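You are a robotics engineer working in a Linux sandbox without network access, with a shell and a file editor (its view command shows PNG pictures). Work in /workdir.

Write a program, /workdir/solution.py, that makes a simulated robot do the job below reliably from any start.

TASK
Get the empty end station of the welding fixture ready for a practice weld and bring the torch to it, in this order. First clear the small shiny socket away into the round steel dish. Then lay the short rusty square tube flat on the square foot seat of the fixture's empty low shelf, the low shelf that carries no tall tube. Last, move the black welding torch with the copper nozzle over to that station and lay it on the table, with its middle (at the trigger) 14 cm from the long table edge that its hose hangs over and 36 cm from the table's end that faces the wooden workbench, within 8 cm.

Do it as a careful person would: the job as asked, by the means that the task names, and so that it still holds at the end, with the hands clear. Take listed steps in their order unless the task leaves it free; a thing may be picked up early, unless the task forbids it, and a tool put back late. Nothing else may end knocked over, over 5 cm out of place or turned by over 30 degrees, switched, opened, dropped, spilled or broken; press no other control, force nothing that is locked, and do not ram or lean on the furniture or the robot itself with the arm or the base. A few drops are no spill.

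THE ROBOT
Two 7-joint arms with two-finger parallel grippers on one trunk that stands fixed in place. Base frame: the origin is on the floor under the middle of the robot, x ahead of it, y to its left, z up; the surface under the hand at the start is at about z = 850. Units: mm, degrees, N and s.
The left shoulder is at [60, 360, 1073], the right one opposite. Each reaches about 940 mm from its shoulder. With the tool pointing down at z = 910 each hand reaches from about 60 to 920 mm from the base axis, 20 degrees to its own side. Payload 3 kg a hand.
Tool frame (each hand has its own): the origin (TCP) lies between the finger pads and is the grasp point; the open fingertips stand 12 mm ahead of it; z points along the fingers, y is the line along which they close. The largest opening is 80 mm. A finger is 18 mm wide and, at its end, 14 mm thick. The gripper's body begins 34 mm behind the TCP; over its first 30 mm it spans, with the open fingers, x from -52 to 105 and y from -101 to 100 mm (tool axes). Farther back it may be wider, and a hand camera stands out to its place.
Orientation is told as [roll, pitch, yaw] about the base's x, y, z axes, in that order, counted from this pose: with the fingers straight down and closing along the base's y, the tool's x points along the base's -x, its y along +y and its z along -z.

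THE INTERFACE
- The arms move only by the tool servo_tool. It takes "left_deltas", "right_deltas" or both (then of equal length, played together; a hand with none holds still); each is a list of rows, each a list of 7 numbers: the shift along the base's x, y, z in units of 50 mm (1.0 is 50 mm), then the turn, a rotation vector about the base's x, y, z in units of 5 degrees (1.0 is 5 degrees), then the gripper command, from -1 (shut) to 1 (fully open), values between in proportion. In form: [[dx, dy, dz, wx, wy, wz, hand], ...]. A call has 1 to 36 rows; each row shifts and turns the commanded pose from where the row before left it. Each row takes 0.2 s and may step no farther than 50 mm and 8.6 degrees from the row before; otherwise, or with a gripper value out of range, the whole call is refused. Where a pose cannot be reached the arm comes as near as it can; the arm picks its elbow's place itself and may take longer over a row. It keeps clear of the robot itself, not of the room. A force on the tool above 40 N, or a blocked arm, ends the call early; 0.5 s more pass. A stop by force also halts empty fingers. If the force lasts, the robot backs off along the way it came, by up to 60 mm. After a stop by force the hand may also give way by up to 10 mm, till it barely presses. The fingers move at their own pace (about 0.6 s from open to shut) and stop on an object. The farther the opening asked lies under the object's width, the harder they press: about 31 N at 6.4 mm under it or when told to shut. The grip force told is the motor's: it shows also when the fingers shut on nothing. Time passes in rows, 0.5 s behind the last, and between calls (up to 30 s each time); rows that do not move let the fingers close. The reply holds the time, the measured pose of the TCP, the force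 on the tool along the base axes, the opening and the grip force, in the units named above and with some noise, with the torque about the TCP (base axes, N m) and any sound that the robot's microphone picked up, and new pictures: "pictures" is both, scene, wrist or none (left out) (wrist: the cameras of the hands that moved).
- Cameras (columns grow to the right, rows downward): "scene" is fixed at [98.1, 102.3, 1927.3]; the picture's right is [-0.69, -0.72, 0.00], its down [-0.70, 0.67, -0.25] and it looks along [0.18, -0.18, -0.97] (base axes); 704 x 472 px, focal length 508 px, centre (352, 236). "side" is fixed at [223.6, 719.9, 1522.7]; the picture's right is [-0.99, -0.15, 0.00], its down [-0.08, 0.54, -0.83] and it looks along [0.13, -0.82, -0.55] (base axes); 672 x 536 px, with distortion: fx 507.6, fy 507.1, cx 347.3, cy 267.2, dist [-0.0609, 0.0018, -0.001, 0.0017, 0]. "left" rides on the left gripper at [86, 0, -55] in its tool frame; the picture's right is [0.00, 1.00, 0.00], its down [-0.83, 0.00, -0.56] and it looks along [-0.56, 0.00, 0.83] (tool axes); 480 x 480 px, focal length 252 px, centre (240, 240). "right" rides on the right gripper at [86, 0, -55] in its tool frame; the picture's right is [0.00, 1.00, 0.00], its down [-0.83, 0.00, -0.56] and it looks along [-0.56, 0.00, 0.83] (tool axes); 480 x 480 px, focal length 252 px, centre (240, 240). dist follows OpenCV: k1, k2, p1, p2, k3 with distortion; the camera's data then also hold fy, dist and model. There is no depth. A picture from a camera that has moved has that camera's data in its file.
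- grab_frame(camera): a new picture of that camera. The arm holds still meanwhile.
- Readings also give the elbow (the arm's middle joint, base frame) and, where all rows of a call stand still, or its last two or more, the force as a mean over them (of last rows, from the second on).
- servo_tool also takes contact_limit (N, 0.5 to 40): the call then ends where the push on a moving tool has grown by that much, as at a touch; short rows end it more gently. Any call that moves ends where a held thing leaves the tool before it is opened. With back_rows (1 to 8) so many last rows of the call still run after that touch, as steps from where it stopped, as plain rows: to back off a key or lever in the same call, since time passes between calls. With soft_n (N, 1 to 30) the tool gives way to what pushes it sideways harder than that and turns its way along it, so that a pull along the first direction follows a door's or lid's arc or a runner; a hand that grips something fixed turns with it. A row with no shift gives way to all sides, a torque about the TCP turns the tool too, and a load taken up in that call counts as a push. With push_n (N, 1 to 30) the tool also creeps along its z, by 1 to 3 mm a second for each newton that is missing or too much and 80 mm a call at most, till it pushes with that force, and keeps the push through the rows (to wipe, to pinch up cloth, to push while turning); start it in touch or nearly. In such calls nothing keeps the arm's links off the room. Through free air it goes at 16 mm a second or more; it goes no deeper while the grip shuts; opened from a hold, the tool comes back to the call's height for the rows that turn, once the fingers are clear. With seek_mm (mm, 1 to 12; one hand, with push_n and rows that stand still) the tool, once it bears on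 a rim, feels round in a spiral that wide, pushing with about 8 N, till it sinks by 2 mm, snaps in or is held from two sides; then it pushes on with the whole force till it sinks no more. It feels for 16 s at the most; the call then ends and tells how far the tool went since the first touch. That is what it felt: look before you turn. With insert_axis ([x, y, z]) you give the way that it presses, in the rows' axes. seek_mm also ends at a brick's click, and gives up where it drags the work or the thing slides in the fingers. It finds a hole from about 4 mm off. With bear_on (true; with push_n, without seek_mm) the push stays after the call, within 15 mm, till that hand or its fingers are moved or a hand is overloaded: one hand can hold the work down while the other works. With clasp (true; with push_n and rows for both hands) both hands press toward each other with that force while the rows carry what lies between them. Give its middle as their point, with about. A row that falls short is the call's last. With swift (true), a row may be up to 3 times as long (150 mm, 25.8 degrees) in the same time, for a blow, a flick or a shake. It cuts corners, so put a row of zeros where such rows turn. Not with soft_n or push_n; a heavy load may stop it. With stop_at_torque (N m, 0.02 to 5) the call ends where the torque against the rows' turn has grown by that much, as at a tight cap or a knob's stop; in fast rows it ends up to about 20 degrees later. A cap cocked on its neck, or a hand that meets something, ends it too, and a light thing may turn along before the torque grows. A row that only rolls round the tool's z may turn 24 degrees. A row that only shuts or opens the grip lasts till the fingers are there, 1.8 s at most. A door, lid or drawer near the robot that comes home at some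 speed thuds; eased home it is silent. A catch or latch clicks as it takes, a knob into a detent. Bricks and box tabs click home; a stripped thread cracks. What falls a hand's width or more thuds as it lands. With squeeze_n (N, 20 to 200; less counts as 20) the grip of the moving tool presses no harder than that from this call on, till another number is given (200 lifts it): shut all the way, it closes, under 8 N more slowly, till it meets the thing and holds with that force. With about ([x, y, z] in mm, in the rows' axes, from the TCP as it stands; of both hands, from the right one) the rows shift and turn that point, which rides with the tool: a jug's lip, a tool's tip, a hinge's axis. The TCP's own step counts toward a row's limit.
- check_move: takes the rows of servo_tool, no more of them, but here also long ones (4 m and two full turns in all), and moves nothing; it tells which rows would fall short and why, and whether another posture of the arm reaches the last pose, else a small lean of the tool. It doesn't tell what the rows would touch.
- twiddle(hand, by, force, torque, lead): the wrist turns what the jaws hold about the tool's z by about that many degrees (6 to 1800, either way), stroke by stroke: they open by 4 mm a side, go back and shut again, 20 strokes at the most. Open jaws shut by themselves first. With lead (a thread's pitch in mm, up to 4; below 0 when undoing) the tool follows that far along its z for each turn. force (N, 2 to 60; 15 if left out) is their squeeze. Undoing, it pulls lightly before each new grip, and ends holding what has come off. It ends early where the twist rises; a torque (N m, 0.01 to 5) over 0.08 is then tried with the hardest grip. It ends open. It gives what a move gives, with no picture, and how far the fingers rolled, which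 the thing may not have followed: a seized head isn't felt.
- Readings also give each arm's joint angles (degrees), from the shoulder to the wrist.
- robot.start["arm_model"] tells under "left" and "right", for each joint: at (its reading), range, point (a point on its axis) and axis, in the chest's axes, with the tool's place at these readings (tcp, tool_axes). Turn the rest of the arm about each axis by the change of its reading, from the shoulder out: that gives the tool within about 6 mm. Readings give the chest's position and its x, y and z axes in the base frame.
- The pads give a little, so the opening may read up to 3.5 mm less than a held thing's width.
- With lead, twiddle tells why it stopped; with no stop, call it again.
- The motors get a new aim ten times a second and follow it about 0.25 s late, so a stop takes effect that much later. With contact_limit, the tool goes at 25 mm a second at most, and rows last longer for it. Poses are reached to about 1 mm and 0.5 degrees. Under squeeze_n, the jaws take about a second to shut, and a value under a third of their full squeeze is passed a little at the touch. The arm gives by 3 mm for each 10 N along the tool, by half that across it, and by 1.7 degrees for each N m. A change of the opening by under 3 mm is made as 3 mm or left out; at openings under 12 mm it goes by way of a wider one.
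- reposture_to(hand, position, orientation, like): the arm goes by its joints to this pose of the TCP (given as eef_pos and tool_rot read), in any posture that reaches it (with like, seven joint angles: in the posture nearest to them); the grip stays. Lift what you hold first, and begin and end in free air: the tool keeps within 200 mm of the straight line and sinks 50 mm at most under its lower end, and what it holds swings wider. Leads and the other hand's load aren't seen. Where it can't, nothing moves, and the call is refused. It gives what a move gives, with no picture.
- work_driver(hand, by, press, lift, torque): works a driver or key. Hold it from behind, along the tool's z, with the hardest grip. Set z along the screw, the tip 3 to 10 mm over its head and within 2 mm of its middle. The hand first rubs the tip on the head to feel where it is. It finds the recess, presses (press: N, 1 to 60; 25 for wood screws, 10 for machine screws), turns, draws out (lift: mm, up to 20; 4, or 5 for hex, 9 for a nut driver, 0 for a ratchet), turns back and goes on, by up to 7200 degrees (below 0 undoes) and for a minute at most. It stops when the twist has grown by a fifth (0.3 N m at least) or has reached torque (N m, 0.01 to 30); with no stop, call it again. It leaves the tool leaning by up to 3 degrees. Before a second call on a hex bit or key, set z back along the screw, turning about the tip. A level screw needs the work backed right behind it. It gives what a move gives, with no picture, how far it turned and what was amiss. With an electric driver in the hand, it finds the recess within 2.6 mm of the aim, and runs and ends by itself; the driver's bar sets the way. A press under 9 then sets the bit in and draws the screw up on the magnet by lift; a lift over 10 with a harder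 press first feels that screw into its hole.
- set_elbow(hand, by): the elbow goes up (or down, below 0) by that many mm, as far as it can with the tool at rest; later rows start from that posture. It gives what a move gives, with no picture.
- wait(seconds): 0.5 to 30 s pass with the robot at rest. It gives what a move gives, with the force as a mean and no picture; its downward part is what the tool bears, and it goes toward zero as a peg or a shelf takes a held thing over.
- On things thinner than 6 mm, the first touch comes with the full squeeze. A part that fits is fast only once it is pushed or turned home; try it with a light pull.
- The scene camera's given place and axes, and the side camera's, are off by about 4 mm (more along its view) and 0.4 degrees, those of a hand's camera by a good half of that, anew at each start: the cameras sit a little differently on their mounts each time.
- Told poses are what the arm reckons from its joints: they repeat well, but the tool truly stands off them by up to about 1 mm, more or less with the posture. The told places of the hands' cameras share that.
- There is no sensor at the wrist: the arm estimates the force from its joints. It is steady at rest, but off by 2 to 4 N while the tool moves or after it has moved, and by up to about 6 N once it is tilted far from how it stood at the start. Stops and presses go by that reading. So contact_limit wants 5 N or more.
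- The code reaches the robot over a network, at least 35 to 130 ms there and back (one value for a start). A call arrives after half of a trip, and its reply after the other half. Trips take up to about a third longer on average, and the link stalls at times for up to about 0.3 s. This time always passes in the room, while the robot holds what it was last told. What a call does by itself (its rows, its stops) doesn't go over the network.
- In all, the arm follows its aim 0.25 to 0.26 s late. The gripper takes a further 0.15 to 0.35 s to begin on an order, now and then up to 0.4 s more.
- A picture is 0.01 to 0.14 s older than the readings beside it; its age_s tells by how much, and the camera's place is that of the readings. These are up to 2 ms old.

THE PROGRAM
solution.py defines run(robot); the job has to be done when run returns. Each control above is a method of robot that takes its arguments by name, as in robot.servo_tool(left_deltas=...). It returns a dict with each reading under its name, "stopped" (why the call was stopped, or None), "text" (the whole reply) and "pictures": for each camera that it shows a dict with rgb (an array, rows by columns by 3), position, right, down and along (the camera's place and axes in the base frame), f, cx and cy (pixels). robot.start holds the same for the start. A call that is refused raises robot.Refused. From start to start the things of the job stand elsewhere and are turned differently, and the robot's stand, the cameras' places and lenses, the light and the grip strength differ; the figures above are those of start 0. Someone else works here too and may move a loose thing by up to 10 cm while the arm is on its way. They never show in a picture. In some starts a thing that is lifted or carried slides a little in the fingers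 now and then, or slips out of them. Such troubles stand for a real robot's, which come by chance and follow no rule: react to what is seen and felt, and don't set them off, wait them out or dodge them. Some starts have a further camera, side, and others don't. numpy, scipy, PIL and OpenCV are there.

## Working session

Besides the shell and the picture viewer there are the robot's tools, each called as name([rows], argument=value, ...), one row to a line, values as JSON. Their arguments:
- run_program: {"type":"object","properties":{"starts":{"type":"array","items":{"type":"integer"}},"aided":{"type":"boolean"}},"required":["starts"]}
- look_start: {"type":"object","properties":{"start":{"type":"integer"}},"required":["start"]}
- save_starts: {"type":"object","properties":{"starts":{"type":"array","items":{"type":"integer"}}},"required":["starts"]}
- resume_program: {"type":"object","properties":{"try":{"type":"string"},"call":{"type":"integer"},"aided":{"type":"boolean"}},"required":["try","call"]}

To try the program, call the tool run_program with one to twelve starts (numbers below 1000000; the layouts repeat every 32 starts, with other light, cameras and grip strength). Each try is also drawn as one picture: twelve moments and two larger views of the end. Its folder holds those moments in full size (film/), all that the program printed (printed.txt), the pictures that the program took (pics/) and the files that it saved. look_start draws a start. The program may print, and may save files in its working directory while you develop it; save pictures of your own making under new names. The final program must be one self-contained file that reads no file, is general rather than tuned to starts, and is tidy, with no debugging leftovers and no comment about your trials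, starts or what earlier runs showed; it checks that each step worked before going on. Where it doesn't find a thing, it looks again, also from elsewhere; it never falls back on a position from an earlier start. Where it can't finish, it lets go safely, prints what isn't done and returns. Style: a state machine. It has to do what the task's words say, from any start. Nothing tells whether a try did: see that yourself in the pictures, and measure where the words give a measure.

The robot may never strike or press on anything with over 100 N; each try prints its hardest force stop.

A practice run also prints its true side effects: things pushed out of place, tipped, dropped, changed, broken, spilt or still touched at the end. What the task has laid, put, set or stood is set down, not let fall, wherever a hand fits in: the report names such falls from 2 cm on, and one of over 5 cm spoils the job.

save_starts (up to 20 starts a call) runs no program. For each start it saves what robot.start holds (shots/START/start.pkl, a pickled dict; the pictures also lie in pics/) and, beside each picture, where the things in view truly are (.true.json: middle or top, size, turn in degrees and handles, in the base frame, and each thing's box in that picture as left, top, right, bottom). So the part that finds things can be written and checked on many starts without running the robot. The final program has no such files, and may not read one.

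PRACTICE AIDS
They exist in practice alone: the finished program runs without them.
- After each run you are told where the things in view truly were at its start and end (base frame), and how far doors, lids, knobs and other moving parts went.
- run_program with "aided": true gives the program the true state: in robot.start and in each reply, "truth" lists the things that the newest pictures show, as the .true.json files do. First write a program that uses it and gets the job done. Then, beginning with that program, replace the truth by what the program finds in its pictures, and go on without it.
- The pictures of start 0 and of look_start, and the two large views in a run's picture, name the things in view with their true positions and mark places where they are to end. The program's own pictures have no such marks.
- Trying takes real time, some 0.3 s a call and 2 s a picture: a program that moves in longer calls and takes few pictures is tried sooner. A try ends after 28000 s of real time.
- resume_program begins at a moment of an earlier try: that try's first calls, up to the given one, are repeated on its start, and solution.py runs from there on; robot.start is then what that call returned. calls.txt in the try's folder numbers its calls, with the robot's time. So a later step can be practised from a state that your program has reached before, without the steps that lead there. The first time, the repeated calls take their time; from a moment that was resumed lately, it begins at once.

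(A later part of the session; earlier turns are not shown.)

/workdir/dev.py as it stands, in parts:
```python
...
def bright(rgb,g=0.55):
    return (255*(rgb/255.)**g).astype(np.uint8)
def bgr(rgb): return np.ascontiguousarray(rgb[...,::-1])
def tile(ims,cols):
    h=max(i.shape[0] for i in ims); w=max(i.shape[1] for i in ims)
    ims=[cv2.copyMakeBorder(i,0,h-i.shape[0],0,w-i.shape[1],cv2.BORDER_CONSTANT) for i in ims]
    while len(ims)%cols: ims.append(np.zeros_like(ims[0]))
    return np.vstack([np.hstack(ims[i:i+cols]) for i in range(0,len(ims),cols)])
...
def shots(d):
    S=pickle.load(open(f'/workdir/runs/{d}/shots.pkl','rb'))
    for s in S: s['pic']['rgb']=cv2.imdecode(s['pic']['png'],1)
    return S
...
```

```bash
cd /workdir && cat src/d_arm.py src/z_spy.py odd.py data.py dev.py lib.py lg.sh
```

```text
# ---------------------------------------------------------------- moving

class Arm:
    """One arm, moved through hand poses that are told in a level frame."""

    def __init__(self, robot, side):
        self.robot, self.side = robot, side
        self.reply = robot.start
        self.frame = Frame(np.array([0.0, 0.0, TABLE_HEIGHT]))
        self.opening = WIDEST
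        self.yaw = self.reading("tool_rot")[2]    # in the base frame, counted past full turns

    def reading(self, name):
        return self.reply[f"{self.side}_{name}"]

    @property
    def width(self):
        return self.reading("gripper_width")

    def measured(self):
        """The TCP's place and the tool's axes in the base frame."""
        rotation = Rotation.from_euler("xyz", self.reading("tool_rot"), degrees=True)
        return np.array(self.reading("eef_pos"), float), rotation.as_matrix() @ FINGERS_DOWN

    @property
    def pose(self):
        _, lean, yaw = self.reading("tool_rot")
        return self.frame.from_base(np.array([*self.reading("eef_pos"), self.yaw + wrap(yaw - self.yaw), lean]))

    def rows(self, poses):
        """The rows that lead from the measured pose through these poses."""
        place, axes = self.measured()
        rows = []
        for pose in map(self.frame.to_base, poses):
            spin = Rotation.from_matrix(tool_axes(pose) @ axes.T).as_rotvec(degrees=True)
            rows.append([*((pose[:3] - place) / 50), *(spin / 5), self.opening / 40 - 1])
            place, axes = pose[:3], tool_axes(pose)
        return [[float(value) for value in row] for row in rows]

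    def play(self, poses, **options):
        """Run one call through the poses; tell why it stopped early, if it did."""
        rows = self.rows(poses)
        self.reply = self.robot.servo_tool(**{f"{self.side}_deltas": rows}, **options)
        self.yaw = self.frame.to_base(self.pose)[3]
        return self.reply["stopped"]

    def move(self, *waypoints, speed=200.0):
        """Go through the waypoints in straight legs that start and end gently."""
        for end in waypoints:
            start = self.pose
            change = end - start
            spin = abs(change[3]) + abs(change[4])
            if np.linalg.norm(change[:3]) < 2 and spin < 1:
                continue
            count = max(np.linalg.norm(change[:3]) / (0.2 * speed), spin / 7.5) * np.pi / 2
            legs = int(np.ceil(max(count / 32, spin / 150)))
            ease = (1 - np.cos(np.linspace(0, np.pi, int(count / legs) + 3)[1:])) / 2
            for leg in range(legs):
                stopped = self.play(start + change * ((leg + ease[:, None]) / legs))
                if stopped:
                    raise Setback(f"the move was stopped ({stopped})")
            miss = np.abs(self.pose - end)
            if miss[:3].max() > 12 or miss[3:].max() > 6:
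                raise Setback("the arm fell short of its aim")

    def touch(self, end, force=8.0):
        """Creep straight to the end; tell whether something was met on the way."""
        start = self.pose
        count = int(np.clip(np.linalg.norm((end - start)[:3]) / 4, 2, 36))
        return self.play(np.linspace(start, end, count + 1)[1:], contact_limit=force)

    def grip(self, opening):
        self.opening = opening
        still = [0.0] * 6 + [opening / 40 - 1]
        self.reply = self.robot.servo_tool(**{f"{self.side}_deltas": [still] * 4})

    def reaches(self, path):
        """Whether the arm can follow these waypoints from where it stands."""
        poses, start = [], self.pose
        for end in path:
            legs = int(np.ceil(max(abs(end[3] - start[3]) / 60, 1)))
            poses.extend(np.linspace(start, end, legs + 1)[1:])
            start = end
        try:
            answer = self.robot.check_move(**{f"{self.side}_deltas": self.rows(poses)})
        except self.robot.Refused:
            return False
        return "every row is in reach" in answer["text"]

    def shoulder(self):
        place = np.add(self.robot.start["arm_model"][self.side]["point"][1], self.reply["chest position"])
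        return self.frame.from_base(np.array([*place, 0, 0]))[:3]

    def raise_elbow(self):
        self.reply = self.robot.set_elbow(hand=self.side, by=200)

    def picture(self):
        return self.robot.grab_frame(camera=self.side)["pictures"][self.side]


# ======================= dev only: logging
import pickle, time as _time, builtins as _b, traceback as _tb
TRUTH={}; CORNER=[np.zeros(3)]; LOG=open('log.txt','w'); SHOTS=[]; TAG=['']
def P(*a): _b.print(*a,file=LOG,flush=True)
def print(*a): P('>>>',*a); _b.print(*a)
def _short(k): return {'socket':'so','steel parts dish':'di','rusty tube end':'tu','welding torch':'to'}.get(k)
class Spy:
    def __init__(s,r):
        s.r=r; s.start=r.start; s.Refused=r.Refused; s.n=0; s.note(r.start)
    def note(s,rep):
        for t in sorted(rep.get('truth',[]),key=lambda t:t['name']!='left foot seat'):
            if t['name']=='left foot seat': CORNER[0]=np.array(t['top'])-[396,232,195]
            o=TRUTH.get(t['name'])
            if _short(t['name']) and (o is None or np.abs(np.subtract(o['centre'],t['centre'])).max()>1.5 or abs(wrap(o['yaw']-t['yaw']))>2): P('      truth',_short(t['name']),(np.array(t['centre'])-CORNER[0]).tolist(),t['yaw'],t['tilt'])
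            TRUTH[t['name']]=t
    def __getattr__(s,k):
        def f(**kw):
            rep=getattr(s.r,k)(**kw); s.note(rep); s.n+=1
            if k in('servo_tool','set_elbow'):
                h='left' if 'left_deltas' in kw else 'right'
                P('  ',s.n,rep['time_s'],h[0],(rep[h+'_eef_pos']-CORNER[0]).round(1).tolist(),rep[h+'_tool_rot'],'w',rep[h+'_gripper_width'],'F',rep[h+'_ft_force'],'q',[round(v) for v in rep[h+'_joint angles']],rep['stopped'] or '',[l for l in rep['text'].split('\n') if 'sound' in l or 'hear' in l or 'thud' in l] or '')
            if k=='check_move' and 'every row' not in rep['text']: P('   check',rep['text'])
            if k=='grab_frame':
                p=rep['pictures'][kw['camera']]; P('   pic',len(SHOTS))
                SHOTS.append(dict(pic={a:b for a,b in p.items() if a!='rgb'},tag=TAG[0],truth={n:dict(t) for n,t in TRUTH.items()},seen=[t['name'] for t in rep.get('truth',[])],reply={a:b for a,b in rep.items() if a not in('pictures','truth')},n=s.n,last=s.last))
                SHOTS[-1]['pic']['png']=cv2.imencode('.png',p['rgb'])[1]
            if 'right_eef_pos' in rep: s.last={a:b for a,b in rep.items() if a.startswith('right')}
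            return rep
        return f
for _n in 'make_way locate_table locate_seat calibrate survey pick_socket pick_tube pick_torch place_socket place_tube place_torch shift_tube recover give_up finish'.split():
    def _w(f):
        def g(self):
            TAG[0]=f.__name__; t=_time.process_time(); P('STATE',f.__name__)
            try: return f(self)
            finally: P('   cpu',round(_time.process_time()-t,1),{k:(np.round(v.xy,1).tolist(),round(float(v.heading),1),round(float(v.base)),round(float(v.score),2),v.lying) for k,v in self.room.things.items()} if self.room else '')
        g.__name__=f.__name__; return g
    if hasattr(Job,_n): setattr(Job,_n,_w(getattr(Job,_n)))
def _logged(f):
    def g(*a,**k):
        t=f(*a,**k); P('    ',f.__name__,len(a[0]),t and ((np.round(t.xy,1).tolist(),round(float(t.heading),1),t.base,'%.2f'%t.score) if isinstance(t,Thing) else t)); return t
    g.__name__=f.__name__; return g
for _n in 'find_corner find_seat find_dish find_torch find_tube find_standing_socket find_lying_socket'.split(): globals()[_n]=_logged(globals()[_n])
def run(robot):
    job=Job(Spy(robot))
    try: job.run()
    except Exception: P(_tb.format_exc()); raise
    finally:
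        P('frame',job.arm.frame,'seat',job.room.seat if job.room else None,'mount',job.eyes.mount.round(2)); pickle.dump((job.eyes.mount,job.arm.frame.origin,job.arm.frame.yaw),open('cal.pkl','wb'))
        pickle.dump(SHOTS,open('shots.pkl','wb'))
# dev: make odd states, then let the job go on
_survey=Job.survey; _N=[0]
def _odd(self):
    nxt=_survey(self)
    if _N[0]: return nxt
    _N[0]=1; TAG[0]='odd'
    so=self.room.things['socket']
    self.pick('socket',lambda s:[g for g in socket_grasps(s) if g.pose[4]>=30])
    best=max(((x,y) for x in (100,140,180) for y in range(200,420,20)),key=lambda p:self.room.things_distance(np.array([[*p,15.]])))
    rng=np.random.default_rng(int(so.xy[0]))
    self.carry(np.array([*best,120,rng.uniform(-60,60),-26]))
    self.arm.move(np.array([*best,42,self.arm.pose[3],-26]))
    self.arm.grip(50); self.held=None; self.arm.move(shifted(self.arm.pose,z=80))
    return self.survey
_odd.__name__='survey'; Job.survey=_odd
from dev import *
from lib import *
import lib,glob,os,time
RUNS=[os.path.basename(os.path.dirname(f)) for f in sorted(glob.glob('/workdir/runs/*/shots.pkl'))]
RUNS=[r for r in RUNS if r>='007' or r=='006_start0']
class FakeArm:
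    def __init__(s,frame): s.frame=frame
def mkview(s,frame,mount=np.zeros(6)): return View(s['pic'],s['last']['right_gripper_width']).located(frame,mount)
BASE=Frame(np.array([0,0,850.]))
NAMES={'socket':'socket','dish':'steel parts dish','tube':'rusty tube end','torch':'welding torch'}
def getrun(r):
    S=shots(r); c=corner(S); f=f'/tmp/cal_{r}.pkl'
    if not os.path.exists(f):
        e=Eyes(FakeArm(Frame(c.copy()))); e.calibrate([mkview(s,e.arm.frame) for s in S if s['tag']=='calibrate'])
        pickle.dump((e.mount,e.arm.frame.origin,e.arm.frame.yaw),open(f,'wb'))
    m,o,y=pickle.load(open(f,'rb')); fr=Frame(o,y)
    groups=[]
    for i,s in enumerate(S):
        s['i']=i; s['view']=mkview(s,fr,m); s['T']={}
        for n,tn in NAMES.items():
            t=s['truth'][tn]; p=np.array(t['centre'])-c
            if n=='torch': h=t['yaw']-125.6; th=Thing(p[:2]-turn(h)@[36.8,30.7],h)
            else: th=Thing(p[:2],t['yaw'],t['foot_top_z'][0]-850,0,t['tilt']>45)
            th.tilt=t['tilt']; s['T'][n]=th
        if groups and groups[-1][-1]['tag']==s['tag']: groups[-1].append(s)
        else: groups.append([s])
    return S,groups
import json,glob,pickle,numpy as np,cv2
def load(n):
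    s=pickle.load(open(f'/workdir/shots/{n}/start.pkl','rb'))
    T={}
    for f in glob.glob(f'/workdir/shots/{n}/pics/*.true.json'):
        for t in json.load(open(f))['things']: T[t['name']]=t
    c=np.array(T['left foot seat']['top'])-[396,232,1045]
    return s,T,c
def proj(p,X):
    X=np.asarray(X,float)-p['position']
    z=X@p['along']; x=X@p['right']/z; y=X@p['down']/z
    if 'dist' in p:
        k1,k2,p1,p2,k3=p['dist']; r=x*x+y*y; k=1+k1*r+k2*r*r+k3*r**3
        x,y=x*k+2*p1*x*y+p2*(r+2*x*x),y*k+p1*(r+2*y*y)+2*p2*x*y
    return np.stack([p['cx']+p['f']*x,p['cy']+p.get('fy',p['f'])*y],-1),z
def bright(rgb,g=0.55):
    return (255*(rgb/255.)**g).astype(np.uint8)
def bgr(rgb): return np.ascontiguousarray(rgb[...,::-1])
def tile(ims,cols):
    h=max(i.shape[0] for i in ims); w=max(i.shape[1] for i in ims)
    ims=[cv2.copyMakeBorder(i,0,h-i.shape[0],0,w-i.shape[1],cv2.BORDER_CONSTANT) for i in ims]
    while len(ims)%cols: ims.append(np.zeros_like(ims[0]))
    return np.vstack([np.hstack(ims[i:i+cols]) for i in range(0,len(ims),cols)])
def ray(p,uv):
    uv=np.asarray(uv,float)
    K=np.array([[p['f'],0,p['cx']],[0,p.get('fy',p['f']),p['cy']],[0,0,1]])
    xy=cv2.undistortPoints(uv.reshape(-1,1,2),K,np.array(p.get('dist',np.zeros(5)),float)).reshape(-1,2)
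    d=xy[:,:1]*p['right']+xy[:,1:]*p['down']+p['along']
    return d/np.linalg.norm(d,axis=1,keepdims=True)
def onplane(p,uv,z):
    d=ray(p,uv); return p['position']+d*((z-p['position'][2])/d[:,2:3])
def ortho(p,c,x0,x1,y0,y1,z,res=1.0):
    xs=np.arange(x1,x0,-res); ys=np.arange(y1,y0,-res)
    X=np.stack(np.broadcast_arrays(xs[:,None],ys[None,:],np.float64(z)),-1)+c
    uv,d=proj(p,X); uv[d<=0]=-100
    return cv2.remap(p['rgb'],uv[...,0].astype('f'),uv[...,1].astype('f'),cv2.INTER_CUBIC)
def zoom(p,box,k,g=.55):
    x0,y0,x1,y1=box
    im=cv2.resize(bgr(bright(p['rgb'][y0:y1,x0:x1],g)),None,fx=k,fy=k,interpolation=cv2.INTER_CUBIC)
    for x in range((x0+19)//20*20,x1,20):
        cv2.putText(im,str(x),(int((x-x0)*k)-8,12),0,.35,(0,255,255),1)
        for y in range((y0+19)//20*20,y1,20): cv2.circle(im,(int((x-x0+.5)*k),int((y-y0+.5)*k)),1,(0,255,255),-1)
    for y in range((y0+19)//20*20,y1,20): cv2.putText(im,str(y),(0,int((y-y0)*k)+4),0,.35,(0,255,255),1)
    return im
def boxedges(lo,hi):
    import itertools
    P=np.array(list(itertools.product(*zip(lo,hi))),float)
    return [(P[i],P[j]) for i in range(8) for j in range(i) if bin(i^j).count('1')==1]
def drawboxes(p,c,boxes,k=2,g=.55):
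    im=cv2.resize(bgr(bright(p['rgb'],g)),None,fx=k,fy=k,interpolation=cv2.INTER_CUBIC)
    for lo,hi in boxes:
        for a,b in boxedges(lo,hi):
            X=a+np.linspace(0,1,12)[:,None]*(b-a)+c
            uv,z=proj(p,X)
            ok=(z>50)&(np.abs(uv-300).max(1)<700)
            if ok.sum()>1: cv2.polylines(im,[np.round((uv[ok]+.5)*k-.5).astype(np.int32)],False,(0,255,0),1,cv2.LINE_AA)
    return im
def gridlab(im,x1,y1,res,step=50):
    h,w=im.shape[:2]
    for x in range(int(x1//step*step),int(x1-h*res),-step):
        r=int((x1-x)/res); cv2.putText(im,str(x),(0,r+4),0,.4,(0,255,255),1)
        for y in range(int(y1//step*step),int(y1-w*res),-step):
            cv2.drawMarker(im,(int((y1-y)/res),r),(0,255,255),cv2.MARKER_CROSS,5,1)
    for y in range(int(y1//step*step),int(y1-w*res),-step):
        cv2.putText(im,str(y),(int((y1-y)/res)-10,10),0,.4,(0,255,255),1)
    return im
def pic(path):
    p=json.load(open(path+'.json'))
    for k in ('position','right','down','along','dist'):
        if k in p: p[k]=np.array(p[k])
    p['rgb']=cv2.imread(path+'.png')[...,::-1].copy()
    return p
def runpics(d,cam='right'):
    return [pic(f[:-4]) for f in sorted(glob.glob(f'/workdir/runs/{d}/pics/*_{cam}.png'))]
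def sheet(d,a=0,b=99,cols=6,k=.66,out='v/a.png'):
    ps=runpics(d); ims=[]
    for i,p in list(enumerate(ps))[a:b]:
        im=cv2.resize(bgr(bright(p['rgb'],.75)),None,fx=k,fy=k,interpolation=cv2.INTER_AREA); cv2.putText(im,str(i),(3,15),0,.5,(0,255,0),1); ims.append(im)
    cv2.imwrite(out,tile(ims,cols))
def shots(d):
    S=pickle.load(open(f'/workdir/runs/{d}/shots.pkl','rb'))
    for s in S: s['pic']['rgb']=cv2.imdecode(s['pic']['png'],1)
    return S
def corner(S):
    return np.array(S[-1]['truth']['left foot seat']['top'])-[396,232,195]
import os
_src=''.join(open(f'/workdir/src/{n}.py').read() for n in ('a_head','c_room','b_eyes' if os.path.exists('/workdir/src/b_eyes.py') else 'b_truth','d_arm','e_job'))
open('/tmp/_lib.py','w').write(_src)
exec(compile(_src,'/tmp/_lib.py','exec'))
#!/bin/bash
# compact log: perception, states, truth, stops
grep -E "find_|STATE|truth|>>>|check|stopped|frame|Error|line " runs/$1/log.txt | sed 's/; the commanded pose.*//; s/(right hand): the force on the tool changed by as much as was asked/TOUCH/; s/ q \[[^]]*\]//; s/find_//; s/  */ /g' | cut -c1-${2:-130}
```

```bash
cd /workdir && cat src/e_job.py
```

```text
# ---------------------------------------------------------------- choosing how to hold

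HOVER = 42.0
YAW_RANGE = (-106.0, 262.0)
SEAT_LEAN = 27.0
TUBE_GRIP_HEIGHT = 19.0


@dataclass
class Grasp:
    """A hand pose for taking or setting down, entered from above or along the fingers."""
    pose: np.ndarray
    opening: float
    penalty: float = 0.0
    slanted: bool = False

    def raised(self, height=HOVER):
        back = -tool_axes(self.pose)[:, 2] if self.slanted else np.array([0.0, 0.0, 1.0])
        return shifted(self.pose, *(back * height / back[2]))


def yaws_like(yaw, period):
    """The wrist's yaws that equal this one but for whole periods."""
    return np.arange(YAW_RANGE[0] + (yaw - YAW_RANGE[0]) % period, YAW_RANGE[1], period)


def socket_grasps(socket):
    if socket.lying:
        ways = [(yaw + skew, 14, 46, abs(skew) / 60) for yaw in yaws_like(socket.heading, 180) for skew in (0, 18, -18)]
        ways += [(yaw, 14, 54, 0.3) for yaw in yaws_like(socket.heading + 90, 180)]
    else:
        ways = [(yaw, 19, 46, 0) for yaw in yaws_like(0, 15)]
    grasps = []
    for (yaw, z, opening, penalty), lean, narrow, aside in itertools.product(
            ways, (0, 7, -7, 14, -14, 21, -21, -26, 30, 38, 46), (0, 12), (0, 4, -4)):
        xy = socket.xy + turn(yaw) @ [aside, 0]
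        pose = np.array([*xy, socket.base + max(z, 14 + min(abs(lean), 20) / 6), yaw, lean])
        penalty += abs(lean) / 80 + (lean < 0) * 0.1 + narrow / 50 + abs(aside) / 14
        grasps.append(Grasp(pose, opening - narrow, penalty, abs(lean) > 15))
    return grasps


def tube_grasps(tube):
    """Best of all with the hand leaning along the tube, as it must lean under the clamp head."""
    leans = {SEAT_LEAN: 0, SEAT_LEAN + 9: 0.2, SEAT_LEAN + 18: 0.35, -SEAT_LEAN: 0.45, 0: 0.6, 14: 0.65, -14: 0.7}
    return [Grasp(np.array([*tube.point((along, 0)), tube.base + TUBE_GRIP_HEIGHT, yaw + skew, lean]), opening,
                  leans[lean] + (52 - opening) / 50 + abs(skew) / 60 + abs(along) / 60, slanted)
            for yaw, skew, along, lean, opening, slanted in itertools.product(
                yaws_like(tube.heading, 180), (0, 20, -20), (0, 14, -14), leans, (52, 40), (False, True))]


def torch_grasps(torch):
    """By the handle, behind the trigger."""
    return [Grasp(np.array([*torch.point(TORCH_GRIP), TORCH_AXIS_HEIGHT - 1, yaw, lean]), 60,
                  abs(yaw - 110) / 500 + abs(lean) / 40)
            for yaw in yaws_like(torch.heading, 180) for lean in (0, 12, -12)]


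def ranked(grasps, room, yaw, ignore=(), load=None):
    """Yield the grasps that fit, those with much room, little penalty and little turning first."""
    roomy, tight = 1.2, 0.15
    costs = [grasp.penalty + abs(grasp.pose[3] - yaw) / 1500 for grasp in grasps]
    queue = sorted((cost - 2 * roomy ** 0.5, index, False) for index, cost in enumerate(costs))
    while queue:
        _, index, measured = heapq.heappop(queue)
        grasp = grasps[index]
        if measured:
            yield grasp
        elif room.clearance([grasp.pose], grasp.opening, ignore, load) > tight:
            share = room.clearance([grasp.raised(), grasp.pose], grasp.opening, ignore, load)
            if share > tight:
                heapq.heappush(queue, (costs[index] - 2 * min(share, roomy) ** 0.5, index, True))


# ---------------------------------------------------------------- the job

TRIES = 8
SLIDE = 23.0    # how far a thing may sag in the fingers and still be held
GRIP_WIDTHS = {"socket": (13, 32), "tube": (20, 29), "torch": (26, 40)}


class Job:
    """The state machine: each state is a method that returns the next state."""

    def __init__(self, robot):
        self.robot = robot
        self.arm, self.other_arm = Arm(robot, "right"), Arm(robot, "left")
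        self.eyes = Eyes(self.arm)
        self.room = None
        self.held = None      # the name of the thing in the hand
        self.picked = None    # that thing as it lay, and the grasp that took it
        self.doubted = None   # where a last look before a grasp did not show the thing
        self.tries = {}
        self.open_steps = ["socket", "tube", "torch"]

    def run(self):
        state = self.make_way
        while state:
            self.tries[state] = self.tries.get(state, 0) + 1
            limit = 4 * TRIES if state in (self.survey, self.recover) else TRIES
            if self.tries[state] > limit:
                print(f"{state.__name__} keeps failing")
                state = self.give_up
            try:
                state = state()
            except (Setback, self.robot.Refused) as trouble:
                print(f"{state.__name__}: {trouble}")
                state = None if state in (self.give_up, self.finish) else self.recover
        steps = {"socket": "the socket is not seen in the dish", "tube": "the tube is not seen on the seat",
                 "torch": "the torch is not seen at the station"}
        print("Not done: " + "; ".join(steps[name] for name in self.open_steps) if self.open_steps else "Done.")

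    # ------------------------------------------------------------ finding the way about

    def make_way(self):
        """Draw both hands back toward the robot and park the left one."""
        for arm, side in ((self.other_arm, 560), (self.arm, -280)):
            back = np.array([300, *arm.pose[1:3], 0, 0])
            arm.move(back, np.array([300, side, 430, 0, 0]))
        return self.locate_table

    def locate_table(self):
        views = []
        for spot in ((300, -280, 430), (330, -160, 430), (330, -430, 430), (300, 0, 430), (250, -280, 540)):
            self.arm.move(np.array([*spot, 0, 0]))
            views.append(self.eyes.look())
            frame = find_corner(views) if len(views) > 1 else None
            if frame:
                self.arm.frame = frame
                return self.locate_seat
        print("the table's corner is not to be seen")
        return self.give_up

    def locate_seat(self):
        views = []
        for spot in ((20, 330, 480), (110, 180, 420), (60, 60, 450), (110, 280, 420), (60, 450, 450)):
            self.arm.move(camera_pose(*spot, 0, 0))
            views.append(self.eyes.look())
            seat = sure(find_seat(views, (300, 120), (500, 400)), 0.3) if len(views) > 1 else None
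            if seat:
                self.room = Room(self.arm.shoulder(), seat.xy)
                return self.calibrate
        print("the empty shelf is not to be seen")
        return self.give_up

    def calibrate(self):
        """Measure the camera's mount and the table's pose on the table's holes, then the seat."""
        spots = ((130, 130, 290, 0, 15), (110, 330, 290, 0, 15), (150, 330, 300, 90, 15), (230, 300, 320, 180, 10))
        views = self.look_from(camera_pose(*spot) for spot in spots) + self.look_at_shelf()
        self.eyes.calibrate(views)
        seat = sure(find_seat(views[-2:], *around(self.room.seat, 20)), 0.2)
        if seat is None:
            return self.locate_seat
        self.room = Room(self.arm.shoulder(), seat.xy)
        return self.survey

    def look_at_shelf(self):
        x, y = self.room.seat
        return self.look_from(camera_pose(x - 100, y + side, SHELF_HEIGHT + 175, 180, 38) for side in (50, -30))

    def travel(self, end, speed=200.0):
        self.arm.move(*self.route(self.arm.pose, end), speed=speed)

    def route(self, start, end):
        if not self.held:
            return self.room.route(start, end, self.arm.opening)
        load = self.load()
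        sagged = load + [0, 0, -0.7 * SLIDE] @ tool_axes(self.picked[1].pose)
        return self.room.route(start, end, self.arm.width, np.vstack([load, sagged]))

    def look_from(self, poses):
        views = []
        for pose in poses:
            self.travel(pose)
            views.append(self.eyes.look())
        return views

    def survey(self):
        """Find all the loose things, see which steps hold, and take up the first that does not."""
        self.travel(camera_pose(140, 270, 290, wrap(self.arm.pose[3] - 90) + 90, 10))
        self.arm.grip(WIDEST)
        self.arm.raise_elbow()
        rounds = ([(x, y, 290, 0, 11) for x, y in ((140, 270), (140, 430), (50, 430), (50, 270), (50, 110), (140, 110))],
                  [(x, y, 320, 0, 11) for x, y in ((95, 30), (190, 60), (190, 190), (190, 350), (190, 520), (95, 560))])
        views = []
        for spots in rounds:
            views += self.look_from(camera_pose(*spot) for spot in spots)
            things = self.take_stock(views)
            if len(things) == 4:
                break
        self.open_steps = [name for name in ("socket", "tube", "torch") if not self.in_place(name)]
        if not self.open_steps:
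            return self.finish
        name = self.open_steps[0]
        if name not in things or "dish" not in things:
            raise Setback(f"the {name if 'dish' in things else 'dish'} is not to be seen")
        return {"socket": self.pick_socket, "tube": self.pick_tube, "torch": self.pick_torch}[name]

    def take_stock(self, views):
        """Note the things that these views of the table show; seek the tube on the shelf, too."""
        found = {"dish": sure(find_dish(views, *WORK_AREA), 0.3),
                 "torch": sure(find_torch(views, (-60, 0), (380, 780)), 0.5)}
        things = self.room.things = {name: thing for name, thing in found.items() if thing}
        tubes = [find_tube(views, *WORK_AREA, 0.0, things)]
        if tubes[0].score < 0.38:
            shelf = self.room.seat + np.array(SHELF_BOX)[:, :2]
            tubes.append(find_tube(self.look_at_shelf(), *shelf, SHELF_HEIGHT, {}))
        tube = sure(max(tubes, key=lambda each: each.score), 0.3)
        if tube:
            things["tube"] = tube
        socket = find_socket(views, things)
        if socket:
            things["socket"] = socket
        return things

    def in_place(self, name):
        thing, dish = self.room.things.get(name), self.room.things.get("dish")
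        if thing is None:
            return False
        if name == "socket":
            return dish is not None and np.linalg.norm(thing.xy - dish.xy) < DISH_FLOOR_RADIUS
        if name == "tube":
            corners = thing_points("tube", thing)[:, :2] - self.room.seat
            return thing.base == SHELF_HEIGHT and np.abs(corners).max() < SEAT_HALF - 3
        return np.linalg.norm(thing.point(TORCH_MIDDLE) - TORCH_GOAL) < TORCH_TOLERANCE / 2

    # ------------------------------------------------------------ taking hold

    def best(self, grasps, ignore=()):
        """The best of these grasps that the arm can reach."""
        load = self.load() if self.held else None
        for grasp in itertools.islice(ranked(grasps, self.room, self.arm.pose[3], ignore, load), 25):
            try:
                way = self.route(self.arm.pose, grasp.raised())
            except Setback:
                continue
            if self.arm.reaches([*way, grasp.pose]):
                return grasp
        raise Setback("there is no room for the hand")

    def look_closely(self, grasp):
        """Views from both sides of a grasp's way in."""
        across = tool_axes(grasp.pose)[:2, 1]
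        poses = []
        for side in (-1, 1):
            for reach, rise in ((35, 45), (30, 20), (15, 5), (0, 0)):
                pose = shifted(grasp.raised(HOVER + rise), *(side * reach * across))
                if not reach or self.room.clearance([grasp.raised(), pose], self.arm.opening) > 0.8:
                    poses.append(pose)
                    break
        return self.look_from(poses)

    def confirm(self, name, within):
        """Take one more look at a thing. A doubt that a new survey has settled is not raised twice."""
        xy = self.room.things[name].xy
        thing = find_again(name, [self.eyes.look()], self.room.things)
        if thing is None or np.linalg.norm(thing.xy - xy) > within:
            if self.doubted is None or np.linalg.norm(self.doubted - xy) > 3:
                self.doubted = xy
                raise Setback(f"the {name} is no longer where it was")

    def pick(self, name, grasps):
        """Take a thing by the best of the grasps that `grasps` lists for it, and lift it a little."""
        things = self.room.things
        grasp = self.best(grasps(things[name]), [name])
        self.arm.grip(grasp.opening + 10)
        thing = find_again(name, self.look_closely(grasp), things)
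        if thing is None or np.linalg.norm(thing.xy - things[name].xy) > 10:
            raise Setback(f"the {name} is not where it was seen")
        things[name] = thing
        grasp = self.best(grasps(thing), [name])
        self.travel(grasp.raised())
        self.confirm(name, 5)
        self.arm.grip(grasp.opening)
        if self.arm.touch(grasp.pose):
            raise Setback(f"the hand met something on its way down to the {name}")
        if name == "torch":
            self.confirm(name, 11)
        self.arm.grip(0)
        if not GRIP_WIDTHS[name][0] < self.arm.width < GRIP_WIDTHS[name][1]:
            self.arm.grip(grasp.opening)
            raise Setback(f"the fingers did not close on the {name}")
        self.held, self.picked = name, (things.pop(name), grasp)
        self.arm.move(grasp.raised(), speed=80)
        self.check_hold()

    def holds(self):
        return self.held is not None and self.arm.width > 8

    def check_hold(self):
        if not self.holds():
            raise Setback(f"the {self.held} is not in the hand")

    def load(self):
        """The held thing's outline in the tool frame."""
        thing, grasp = self.picked
        if self.held == "tube":
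            thing = replace(thing, heading=grasp.pose[3])
        return (thing_points(self.held, thing) - grasp.pose[:3]) @ tool_axes(grasp.pose)

    def pick_socket(self):
        self.pick("socket", socket_grasps)
        return self.place_socket

    def pick_tube(self):
        self.pick("tube", tube_grasps)
        return self.place_tube

    def pick_torch(self):
        self.pick("torch", torch_grasps)
        return self.place_torch

    # ------------------------------------------------------------ setting down

    def carry(self, end, speed=150.0):
        self.travel(end, speed)
        self.check_hold()

    def set_down(self, place):
        """Lower the held thing until it rests, at about this place, then let go and withdraw."""
        self.arm.move(place.raised(SLIDE + 3), speed=60)
        self.check_hold()
        met = self.arm.touch(place.raised(-8), force=6)
        if met and self.arm.pose[2] > place.pose[2] + 3:
            self.arm.touch(place.raised(-3), force=15 if self.held == "torch" else 10)
        self.check_hold()
        if self.arm.pose[2] > place.pose[2] + SLIDE + 1:
            raise Setback(f"something lies under the {self.held}")
        self.arm.grip(place.opening)
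        self.held = None
        self.arm.move(place.raised(), speed=100)

    def place_socket(self):
        socket, grasp = self.picked

        def places():
            xy = self.room.things["dish"].xy
            outward = (xy - self.room.shoulder[:2]) / np.linalg.norm(xy - self.room.shoulder[:2])
            height = DISH_FLOOR + max(grasp.pose[2] - socket.base, 15)
            return [Grasp(np.array([*(xy + outward * offset), height, yaw, lean]), max(self.arm.width + 20, 42),
                          abs(lean - grasp.pose[4]) / 40 + offset / 200)
                    for yaw in yaws_like(0, 30) for lean in {0, 10, -10, 20, 30, grasp.pose[4]} for offset in (0, 22)]

        for _ in range(3):
            place = self.best(places())
            self.carry(place.raised(HOVER + 12))
            if self.refind_dish() < 8:
                self.set_down(place)
                return self.survey
        raise Setback("the dish does not stay put")

    def refind_dish(self):
        before = self.room.things["dish"]
        dish = sure(find_dish([self.eyes.look()], *around(before.xy, 30)), 0.25)
        if dish is None:
            views = self.look_from(camera_pose(90, before.xy[1] + side, 250, 0, 10) for side in (0, 120))
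            dish = sure(find_dish(views, *around(before.xy, 150)), 0.3)
        if dish is None:
            raise Setback("the dish is not to be seen")
        self.room.things["dish"] = dish
        return np.linalg.norm(dish.xy - before.xy)

    def place_tube(self):
        tube, grasp = self.picked
        height, lean = grasp.pose[2] - tube.base, grasp.pose[4]
        if abs(lean) < SEAT_LEAN:
            return self.shift_tube
        along = (grasp.pose[:2] - tube.xy) @ turn(grasp.pose[3])[:, 0]
        yaw = 180 if lean > 0 else 0
        xy = self.room.seat + turn(yaw) @ [along, 0]
        place = Grasp(np.array([*xy, SHELF_HEIGHT + height, yaw, lean]), 50)
        if self.arm.pose[2] < SHELF_HEIGHT:
            spot = self.clear_spot()
            self.carry(np.array([*spot, *self.arm.pose[2:]]))
            self.carry(np.array([*spot, *place.raised(36)[2:]]))
        self.carry(place.raised(36))
        self.set_down(place)
        return self.survey

    def clear_spot(self):
        """A place in front of the shelf with bare table under it, to lift the tube over."""
        def merit(xy):
            bare = self.room.things_distance(thing_points("tube", Thing(xy)))
            roomy = self.room.clearance([[*xy, *self.arm.pose[2:]]], self.arm.width, load=self.load())
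            return bare + 60 * min(roomy, 1) - abs(xy[1] - self.room.seat[1]) / 4

        return max((self.room.seat + step for step in itertools.product((-230, -260), (0, 30, -30, 60, 90))), key=merit)

    def shift_tube(self):
        """Lay the tube on a free spot of the table, where a leaning hand can take it."""
        tube, grasp = self.picked
        places = []
        for x, y, yaw in itertools.product((70, 120, 170), range(100, 440, 40), (0, 90, 180)):
            room = max(self.room.clearance([[x, y, TUBE_GRIP_HEIGHT, each, SEAT_LEAN]], 52) for each in yaws_like(yaw, 180))
            pose = np.array([x, y, grasp.pose[2] - tube.base, yaw, grasp.pose[4]])
            places.append(Grasp(pose, 50, 2 * max(1.2 - room, 0) + np.linalg.norm(pose[:2] - tube.xy) / 1000))
        place = self.best(places)
        self.carry(place.raised())
        self.set_down(place)
        return self.survey

    def place_torch(self):
        torch, grasp = self.picked
        places = []
        for skew, dx, dy in itertools.product((0, -6, 6, -12, 12), (0, -8, -16, -24, -32, 15), (0, -15, 15, 30)):
            goal = Thing(np.zeros(2), HOSE_HEADING + skew)
            goal.xy = TORCH_GOAL + [dx, dy] - goal.point(TORCH_MIDDLE)
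            outline = thing_points("torch", goal)
            if min(self.room.fixture_distance(outline), self.room.things_distance(outline)) > 18:
                yaw = grasp.pose[3] + wrap(goal.heading - torch.heading)
                pose = np.array([*goal.point(TORCH_GRIP), grasp.pose[2], yaw, grasp.pose[4]])
                places.append(Grasp(pose, grasp.opening, np.hypot(dx, dy) / 60 + abs(skew) / 25))
        place = self.best(places)
        self.carry(place.raised(), speed=80)
        self.set_down(place)
        return self.survey

    # ------------------------------------------------------------ trouble and ending

    def withdraw(self):
        """Back out from where the hand is, upward or along the fingers, as far as there is room."""
        pose = self.arm.pose
        for rise, slanted in itertools.product((HOVER, HOVER / 2), (False, True)):
            end = Grasp(pose, 0, slanted=slanted).raised(rise)
            rooms = [self.room.fixture_distance(HAND_POINTS @ tool_axes(each).T + each[:3]) for each in (pose, end)]
            if rooms[1] > min(15, rooms[0] - 1):
                return self.arm.move(end, speed=80)

    def recover(self):
        """Go on with what is still in the hand, or else draw back and look again."""
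        if self.room is None:
            return self.make_way
        if self.holds():
            self.withdraw()
            return {"socket": self.place_socket, "tube": self.place_tube, "torch": self.place_torch}[self.held]
        if self.held:
            self.held = None
            self.arm.grip(min(max(self.arm.width + 15, self.picked[1].opening), WIDEST))
        self.withdraw()
        return self.survey

    def give_up(self):
        """Put back what is in the hand, where it was taken from."""
        if self.holds():
            self.carry(self.picked[1].raised())
            self.set_down(self.picked[1])
        return self.finish if self.room else None

    def finish(self):
        self.travel(camera_pose(60, 270, 330, 0, 10))


def run(robot):
    Job(robot).run()
```

```bash
cd /workdir && ./lg.sh 009_start45 170 | head -90; echo ======; sed -n 1,200p runs/009_start34/log.txt | grep -n -A40 "STATE survey" | tail -60 | cut -c1-220
```

```text
 truth so [42.0, 331.0, 14.0] -142.0 0
 truth di [89.0, 130.0, 21.0] -69.0 0
 truth tu [117.0, 267.0, 13.0] -5.0 0
 truth to [113.0, 504.0, 18.0] 90.0 89
STATE make_way
STATE locate_table
 corner 2 Frame(origin=array([ 300.21870573, -453.26348912, 850. ]), yaw=np.float64(0.1999999999998927))
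STATE locate_seat
 seat 2 ([396.6, 235.3], 0.0, 0.0, '0.47')
STATE calibrate
 seat 2 ([395.1, 232.6], 0.0, 0.0, '0.40')
STATE survey
 dish 6 ([89.4, 129.7], 0.0, 0.0, '0.43')
 torch 6 ([66.5, 503.2], -35.9, 0.0, '0.91')
 tube 6 ([117.2, 266.8], 176.0, 0.0, '0.48')
 standing_socket 6 ([139.0, 173.9], 0.0, 14.0, '0.10')
 lying_socket 6 ([41.5, 81.9], 130.0, 14.0, '0.10')
 standing_socket 6 ([41.7, 331.2], 0.0, 0.0, '0.36')
 standing_socket 2 ([41.6, 331.7], 0.0, 0.0, '0.44')
 standing_socket 1 ([23.4, 326.1], 0.0, 0.0, '0.19')
>>> survey: the socket is no longer where it was
STATE recover
STATE survey
 dish 6 ([89.3, 129.8], 0.0, 0.0, '0.43')
 torch 6 ([66.8, 502.9], -35.9, 0.0, '0.91')
 tube 6 ([117.2, 266.9], 176.0, 0.0, '0.48')
 standing_socket 6 ([138.9, 173.9], 0.0, 14.0, '0.09')
 lying_socket 6 ([43.3, 80.3], 140.0, 14.0, '0.10')
 standing_socket 6 ([41.6, 331.1], 0.0, 0.0, '0.35')
STATE pick_socket
 standing_socket 2 ([42.3, 331.6], 0.0, 0.0, '0.53')
 standing_socket 1 ([42.5, 331.9], 0.0, 0.0, '0.63')
 truth so [43.0, 332.0, 55.0] -142.0 0
STATE place_socket
 truth so [43.0, 332.0, 85.0] -142.0 0
 truth so [90.0, 130.0, 84.0] -142.0 0
 truth so [90.0, 129.0, 81.0] -141.0 0
 dish 1 ([86.9, 130.2], 0.0, 0.0, '0.34')
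 truth so [90.0, 130.0, 53.0] -142.0 0
 truth so [90.0, 130.0, 28.0] -141.0 0
 84 121.4 r [91.0, 130.5, 34.0] [0.0, -0.2, 0.1] w 18.8 F [1.7, 0.4, -1.7] stopped in row 8 TOUCH
STATE survey
 dish 6 ([89.4, 129.6], 0.0, 0.0, '0.44')
 torch 6 ([66.5, 503.0], -35.9, 0.0, '0.91')
 tube 6 ([117.2, 266.7], 176.0, 0.0, '0.48')
 standing_socket 6 ([89.8, 129.8], 0.0, 14.0, '0.23')
STATE pick_tube
 tube 2 ([117.2, 267.1], 174.0, 0.0, '0.51')
 tube 1 ([117.7, 267.9], 174.0, 0.0, '0.51')
 truth tu [114.0, 266.0, 13.0] 14.0 0
 truth tu [114.0, 266.0, 54.0] 14.0 0
STATE place_tube
 truth tu [133.0, 262.0, 55.0] 14.0 0
 truth tu [132.0, 262.0, 244.0] 14.0 0
 truth tu [136.0, 260.0, 243.0] 97.0 1
 truth tu [140.0, 263.0, 243.0] -180.0 0
 truth tu [399.0, 232.0, 244.0] -180.0 0
 truth tu [399.0, 233.0, 234.0] -180.0 0
 truth tu [400.0, 234.0, 208.0] -180.0 0
 121 181.6 r [396.5, 234.9, 214.2] [-0.2, 27.2, -179.9] w 25.0 F [1.0, 1.7, 0.7] stopped in row 8 TOUCH
STATE survey
 dish 6 ([89.4, 129.6], 0.0, 0.0, '0.44')
 torch 6 ([66.6, 503.1], -35.9, 0.0, '0.91')
 tube 6 ([312.5, 58.7], 92.0, 0.0, '0.19')
 tube 2 ([399.4, 232.7], 0.0, 195.0, '0.44')
 standing_socket 6 ([89.8, 129.9], 0.0, 14.0, '0.24')
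STATE pick_torch
 truth to [112.0, 504.0, 59.0] 90.0 90
STATE place_torch
 truth to [148.0, 354.0, 59.0] 68.0 90
 truth to [149.0, 353.0, 43.0] 68.0 89
 truth to [148.0, 355.0, 19.0] 68.0 92
 165 255.3 r [75.6, 413.8, 23.2] [0.1, 0.2, 122.6] w 32.2 F [-2.0, 1.5, -8.5] stopped in row 6 TOUCH
 truth to [147.0, 359.0, 18.0] 70.0 90
STATE survey
 dish 6 ([89.6, 129.6], 0.0, 0.0, '0.43')
 torch 6 ([102.0, 374.5], -55.6, 0.0, '0.90')
 tube 6 ([268.6, 244.1], 8.0, 0.0, '0.23')
 tube 2 ([399.6, 232.5], 0.0, 195.0, '0.42')
 standing_socket 6 ([89.7, 129.8], 0.0, 14.0, '0.23')
STATE finish
>>> Done.
frame Frame(origin=array([ 301.52389388, -449.70052616, 850.23042778]), yaw=np.float64(0.18839893374561875)) seat [395.08899982 232.62283409] mount [ 2.31 -0.4 -0.49 0.16
======
62-   cpu 5.1 {'dish': ([152.7, 66.4], 0.0, 0, 0.47, False), 'torch': ([66.5, 502.8], -35.8, 0, 0.9, False), 'tube': ([152.4, 261.8], 20.0, 0, 0.48, False), 'socket': ([81.9, 267.0], 0.0, 0, 0.49, False)}
63-   41 68.4 r [214.5, 111.0, 220.0] [-0.1, 10.9, 0.3] w 56.0 F [-4.5, -1.0, -2.3] q [3, -5, 16, 122, 5, 73, 17]  
64-   42 72.7 r [142.9, 219.3, 163.7] [-0.2, 20.4, 67.3] w 56.0 F [0.2, -0.7, 0.6] q [14, 2, 26, 123, -10, 74, -23]  
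65-   43 76.8 r [71.9, 327.5, 106.1] [0.2, 30.1, 135.1] w 56.0 F [-0.7, -1.7, 0.3] q [25, 7, 36, 130, -39, 60, -50]  
66-   pic 16
67-   45 78.3 r [22.2, 278.2, 105.6] [0.1, 30.1, 135.1] w 56.0 F [-0.8, -2.2, -1.7] q [25, -6, 36, 143, -31, 55, -52]  
68-   pic 17
69-     find_standing_socket 2 ([81.4, 267.2], 0.0, 0.0, '0.39')
70-   48 80.0 r [63.9, 284.2, 61.5] [-0.4, 30.0, 134.8] w 56.0 F [-1.5, -0.3, -0.3] q [23, 6, 34, 139, -43, 52, -46]  
71-   pic 18
72-     find_standing_socket 1 ([81.4, 267.4], 0.0, 0.0, '0.23')
73-   50 82.2 r [63.8, 284.2, 61.6] [-0.4, 30.0, 134.8] w 45.8 F [-1.2, -0.3, -0.3] q [23, 6, 34, 139, -43, 52, -46]  
74-   51 85.2 r [81.6, 268.5, 20.4] [0.2, 30.1, 135.1] w 45.8 F [1.1, -2.8, 0.5] q [22, 12, 31, 139, -51, 49, -42]  
75-   52 87.0 r [82.0, 268.0, 20.0] [0.3, 29.7, 135.2] w 18.9 F [0.1, -2.3, -0.3] q [22, 12, 31, 139, -51, 48, -42]  
76-      truth so [65.0, 284.0, 55.0] 159.0 0
77-   53 88.8 r [64.5, 284.7, 61.2] [0.1, 30.2, 135.1] w 18.9 F [-1.2, -1.4, -2.4] q [23, 6, 34, 139, -43, 52, -46]  
78-      truth so [83.0, 304.0, 85.0] 91.0 27
79-   54 93.8 r [82.0, 302.2, 90.9] [-0.1, 2.2, 63.7] w 18.9 F [-1.0, -0.7, -1.3] q [18, 2, 31, 138, -2, 43, -14]  
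--
87:STATE survey
88-   59 106.3 r [214.9, 259.7, 220.7] [-0.1, 9.9, -7.9] w 50.0 F [-1.6, -0.5, 1.0] q [4, 7, 30, 110, 3, 72, 41]  
89-   60 108.0 r [215.0, 259.8, 220.5] [-0.1, 9.9, -7.9] w 79.8 F [-1.5, -0.6, 0.8] q [4, 7, 30, 110, 3, 72, 41]  
90-   61 108.9 r [215.0, 259.8, 220.5] [-0.1, 9.9, -7.9] w 79.8 F [-1.5, -0.4, 0.9] q [4, 7, 30, 110, 3, 72, 41]  
91-   62 110.2 r [214.5, 270.0, 220.5] [0.0, 11.3, 0.0] w 79.8 F [-1.3, -1.4, -0.5] q [4, 9, 31, 107, 2, 74, 35]  
92-   pic 19
93-   64 112.5 r [214.0, 429.8, 219.2] [0.2, 11.0, -0.2] w 79.8 F [-1.8, -2.5, 0.3] q [21, 30, 32, 80, -7, 81, 52]  
94-   pic 20
95-   66 114.2 r [124.3, 430.5, 220.6] [0.0, 10.6, -0.3] w 79.8 F [-0.8, 0.7, -0.8] q [18, 18, 38, 98, -3, 74, 56]  
96-   pic 21
97-   68 116.6 r [123.8, 270.5, 219.7] [0.0, 11.3, 0.3] w 79.8 F [-1.7, -0.5, -1.4] q [6, -5, 33, 122, 10, 71, 34]  
98-   pic 22
99-   70 118.9 r [124.2, 110.2, 219.7] [0.0, 11.2, 0.3] w 79.8 F [-1.8, -1.0, -2.2] q [1, -20, 20, 137, 11, 73, 15]  
100-   pic 23
101-   72 120.6 r [214.3, 111.0, 220.2] [0.0, 10.7, -0.1] w 79.8 F [-2.0, -0.7, -1.9] q [-1, -5, 20, 122, 5, 73, 17]  
102-   pic 24
103-     find_dish 6 ([152.6, 66.5], 0.0, 0.0, '0.47')
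104-     find_torch 6 ([66.6, 502.7], -35.8, 0.0, '0.90')
105-     find_tube 6 ([152.5, 261.8], 20.0, 0.0, '0.48')
106-     find_standing_socket 6 ([111.5, 16.9], 0.0, 14.0, '0.08')
107-     find_lying_socket 6 ([103.0, 22.7], 130.0, 14.0, '0.11')
108-     find_standing_socket 6 ([27.5, 560.0], 0.0, 0.0, '0.12')
109-     find_lying_socket 6 ([99.8, 332.8], 0.0, 0.0, '0.34')
110-   74 128.9 r [168.9, 29.6, 249.9] [0.1, 11.1, 0.0] w 79.8 F [-1.4, -0.6, -0.4] q [-4, -18, 14, 131, 6, 78, 7]  
111-   pic 25
112-   76 130.7 r [264.5, 60.3, 249.7] [-0.3, 11.1, -0.1] w 79.8 F [-3.2, -1.0, -1.4] q [-4, 0, 16, 112, 2, 79, 12]  
113-   pic 26
114-   78 132.8 r [263.9, 190.9, 250.3] [0.1, 10.7, -0.1] w 79.8 F [-0.8, -2.3, -1.9] q [4, 8, 22, 103, 2, 79, 26]  
115-   pic 27
116-   80 135.1 r [264.0, 350.7, 249.2] [0.0, 11.1, 0.2] w 79.8 F [-1.0, -0.5, 0.1] q [15, 26, 29, 80, -5, 85, 43]  
117-   pic 28
118-   82 137.1 r [263.1, 477.7, 249.6] [0.1, 11.0, 0.0] w 79.8 F [-1.4, -2.4, -0.9] q [36, 54, 26, 32, -12, 103, 51]  
119-   cpu 7.5 {'dish': ([152.6, 66.5], 0.0, 0, 0.47, False), 'torch': ([66.6, 502.7], -35.8, 0, 0.9, False), 'tube': ([152.5, 261.8], 20.0, 0, 0.48, False)}
120->>> survey: the arm fell short of its aim
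121-STATE recover
122-   83 138.1 r [262.4, 477.4, 253.0] [0.0, 11.1, 0.0] w 79.8 F [-1.4, -1.0, -2.7] q [38, 58, 24, 24, -12, 107, 50]  
123-   cpu 0.0 {'dish': ([152.6, 66.5], 0.0, 0, 0.47, False), 'torch': ([66.6, 502.7], -35.8, 0, 0.9, False), 'tube': ([152.5, 261.8], 20.0, 0, 0.48, False)}
124->>> recover: the arm fell short of its aim
125-STATE recover
126-   84 139.1 r [261.2, 476.2, 257.3] [0.1, 11.0, 0.0] w 79.8 F [-2.4, -1.8, -3.4] q [37, 54, 22, 32, -10, 104, 50]  
127-   cpu 0.0 {'dish': ([152.6, 66.5], 0.0, 0, 0.47, False), 'torch': ([66.6, 502.7], -35.8, 0, 0.9, False), 'tube': ([152.5, 261.8], 20.0, 0, 0.48, False)}
```

```bash
cd /workdir && ls -la runs/009_start*/shots.pkl && cat > t_a.py <<'E'
from data import *
ims=[]
for r,idx in (('009_start45',[16,17,18]),('009_start34',[16,17,18])):
    S=shots(r)
    for i in idx: ims.append(bgr(bright(S[i]['pic']['rgb'],.7)))
cv2.imwrite('v/a.png',tile(ims,3))
E
timeout 200 python -u t_a.py
```

```text
-rw-r--r-- 1 agent agent   8811812 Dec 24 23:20 runs/009_start34/shots.pkl
-rw-r--r-- 1 agent agent  19469840 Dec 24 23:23 runs/009_start45/shots.pkl
-rw-r--r-- 1 agent agent 134854280 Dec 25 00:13 runs/009_start50/shots.pkl
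```

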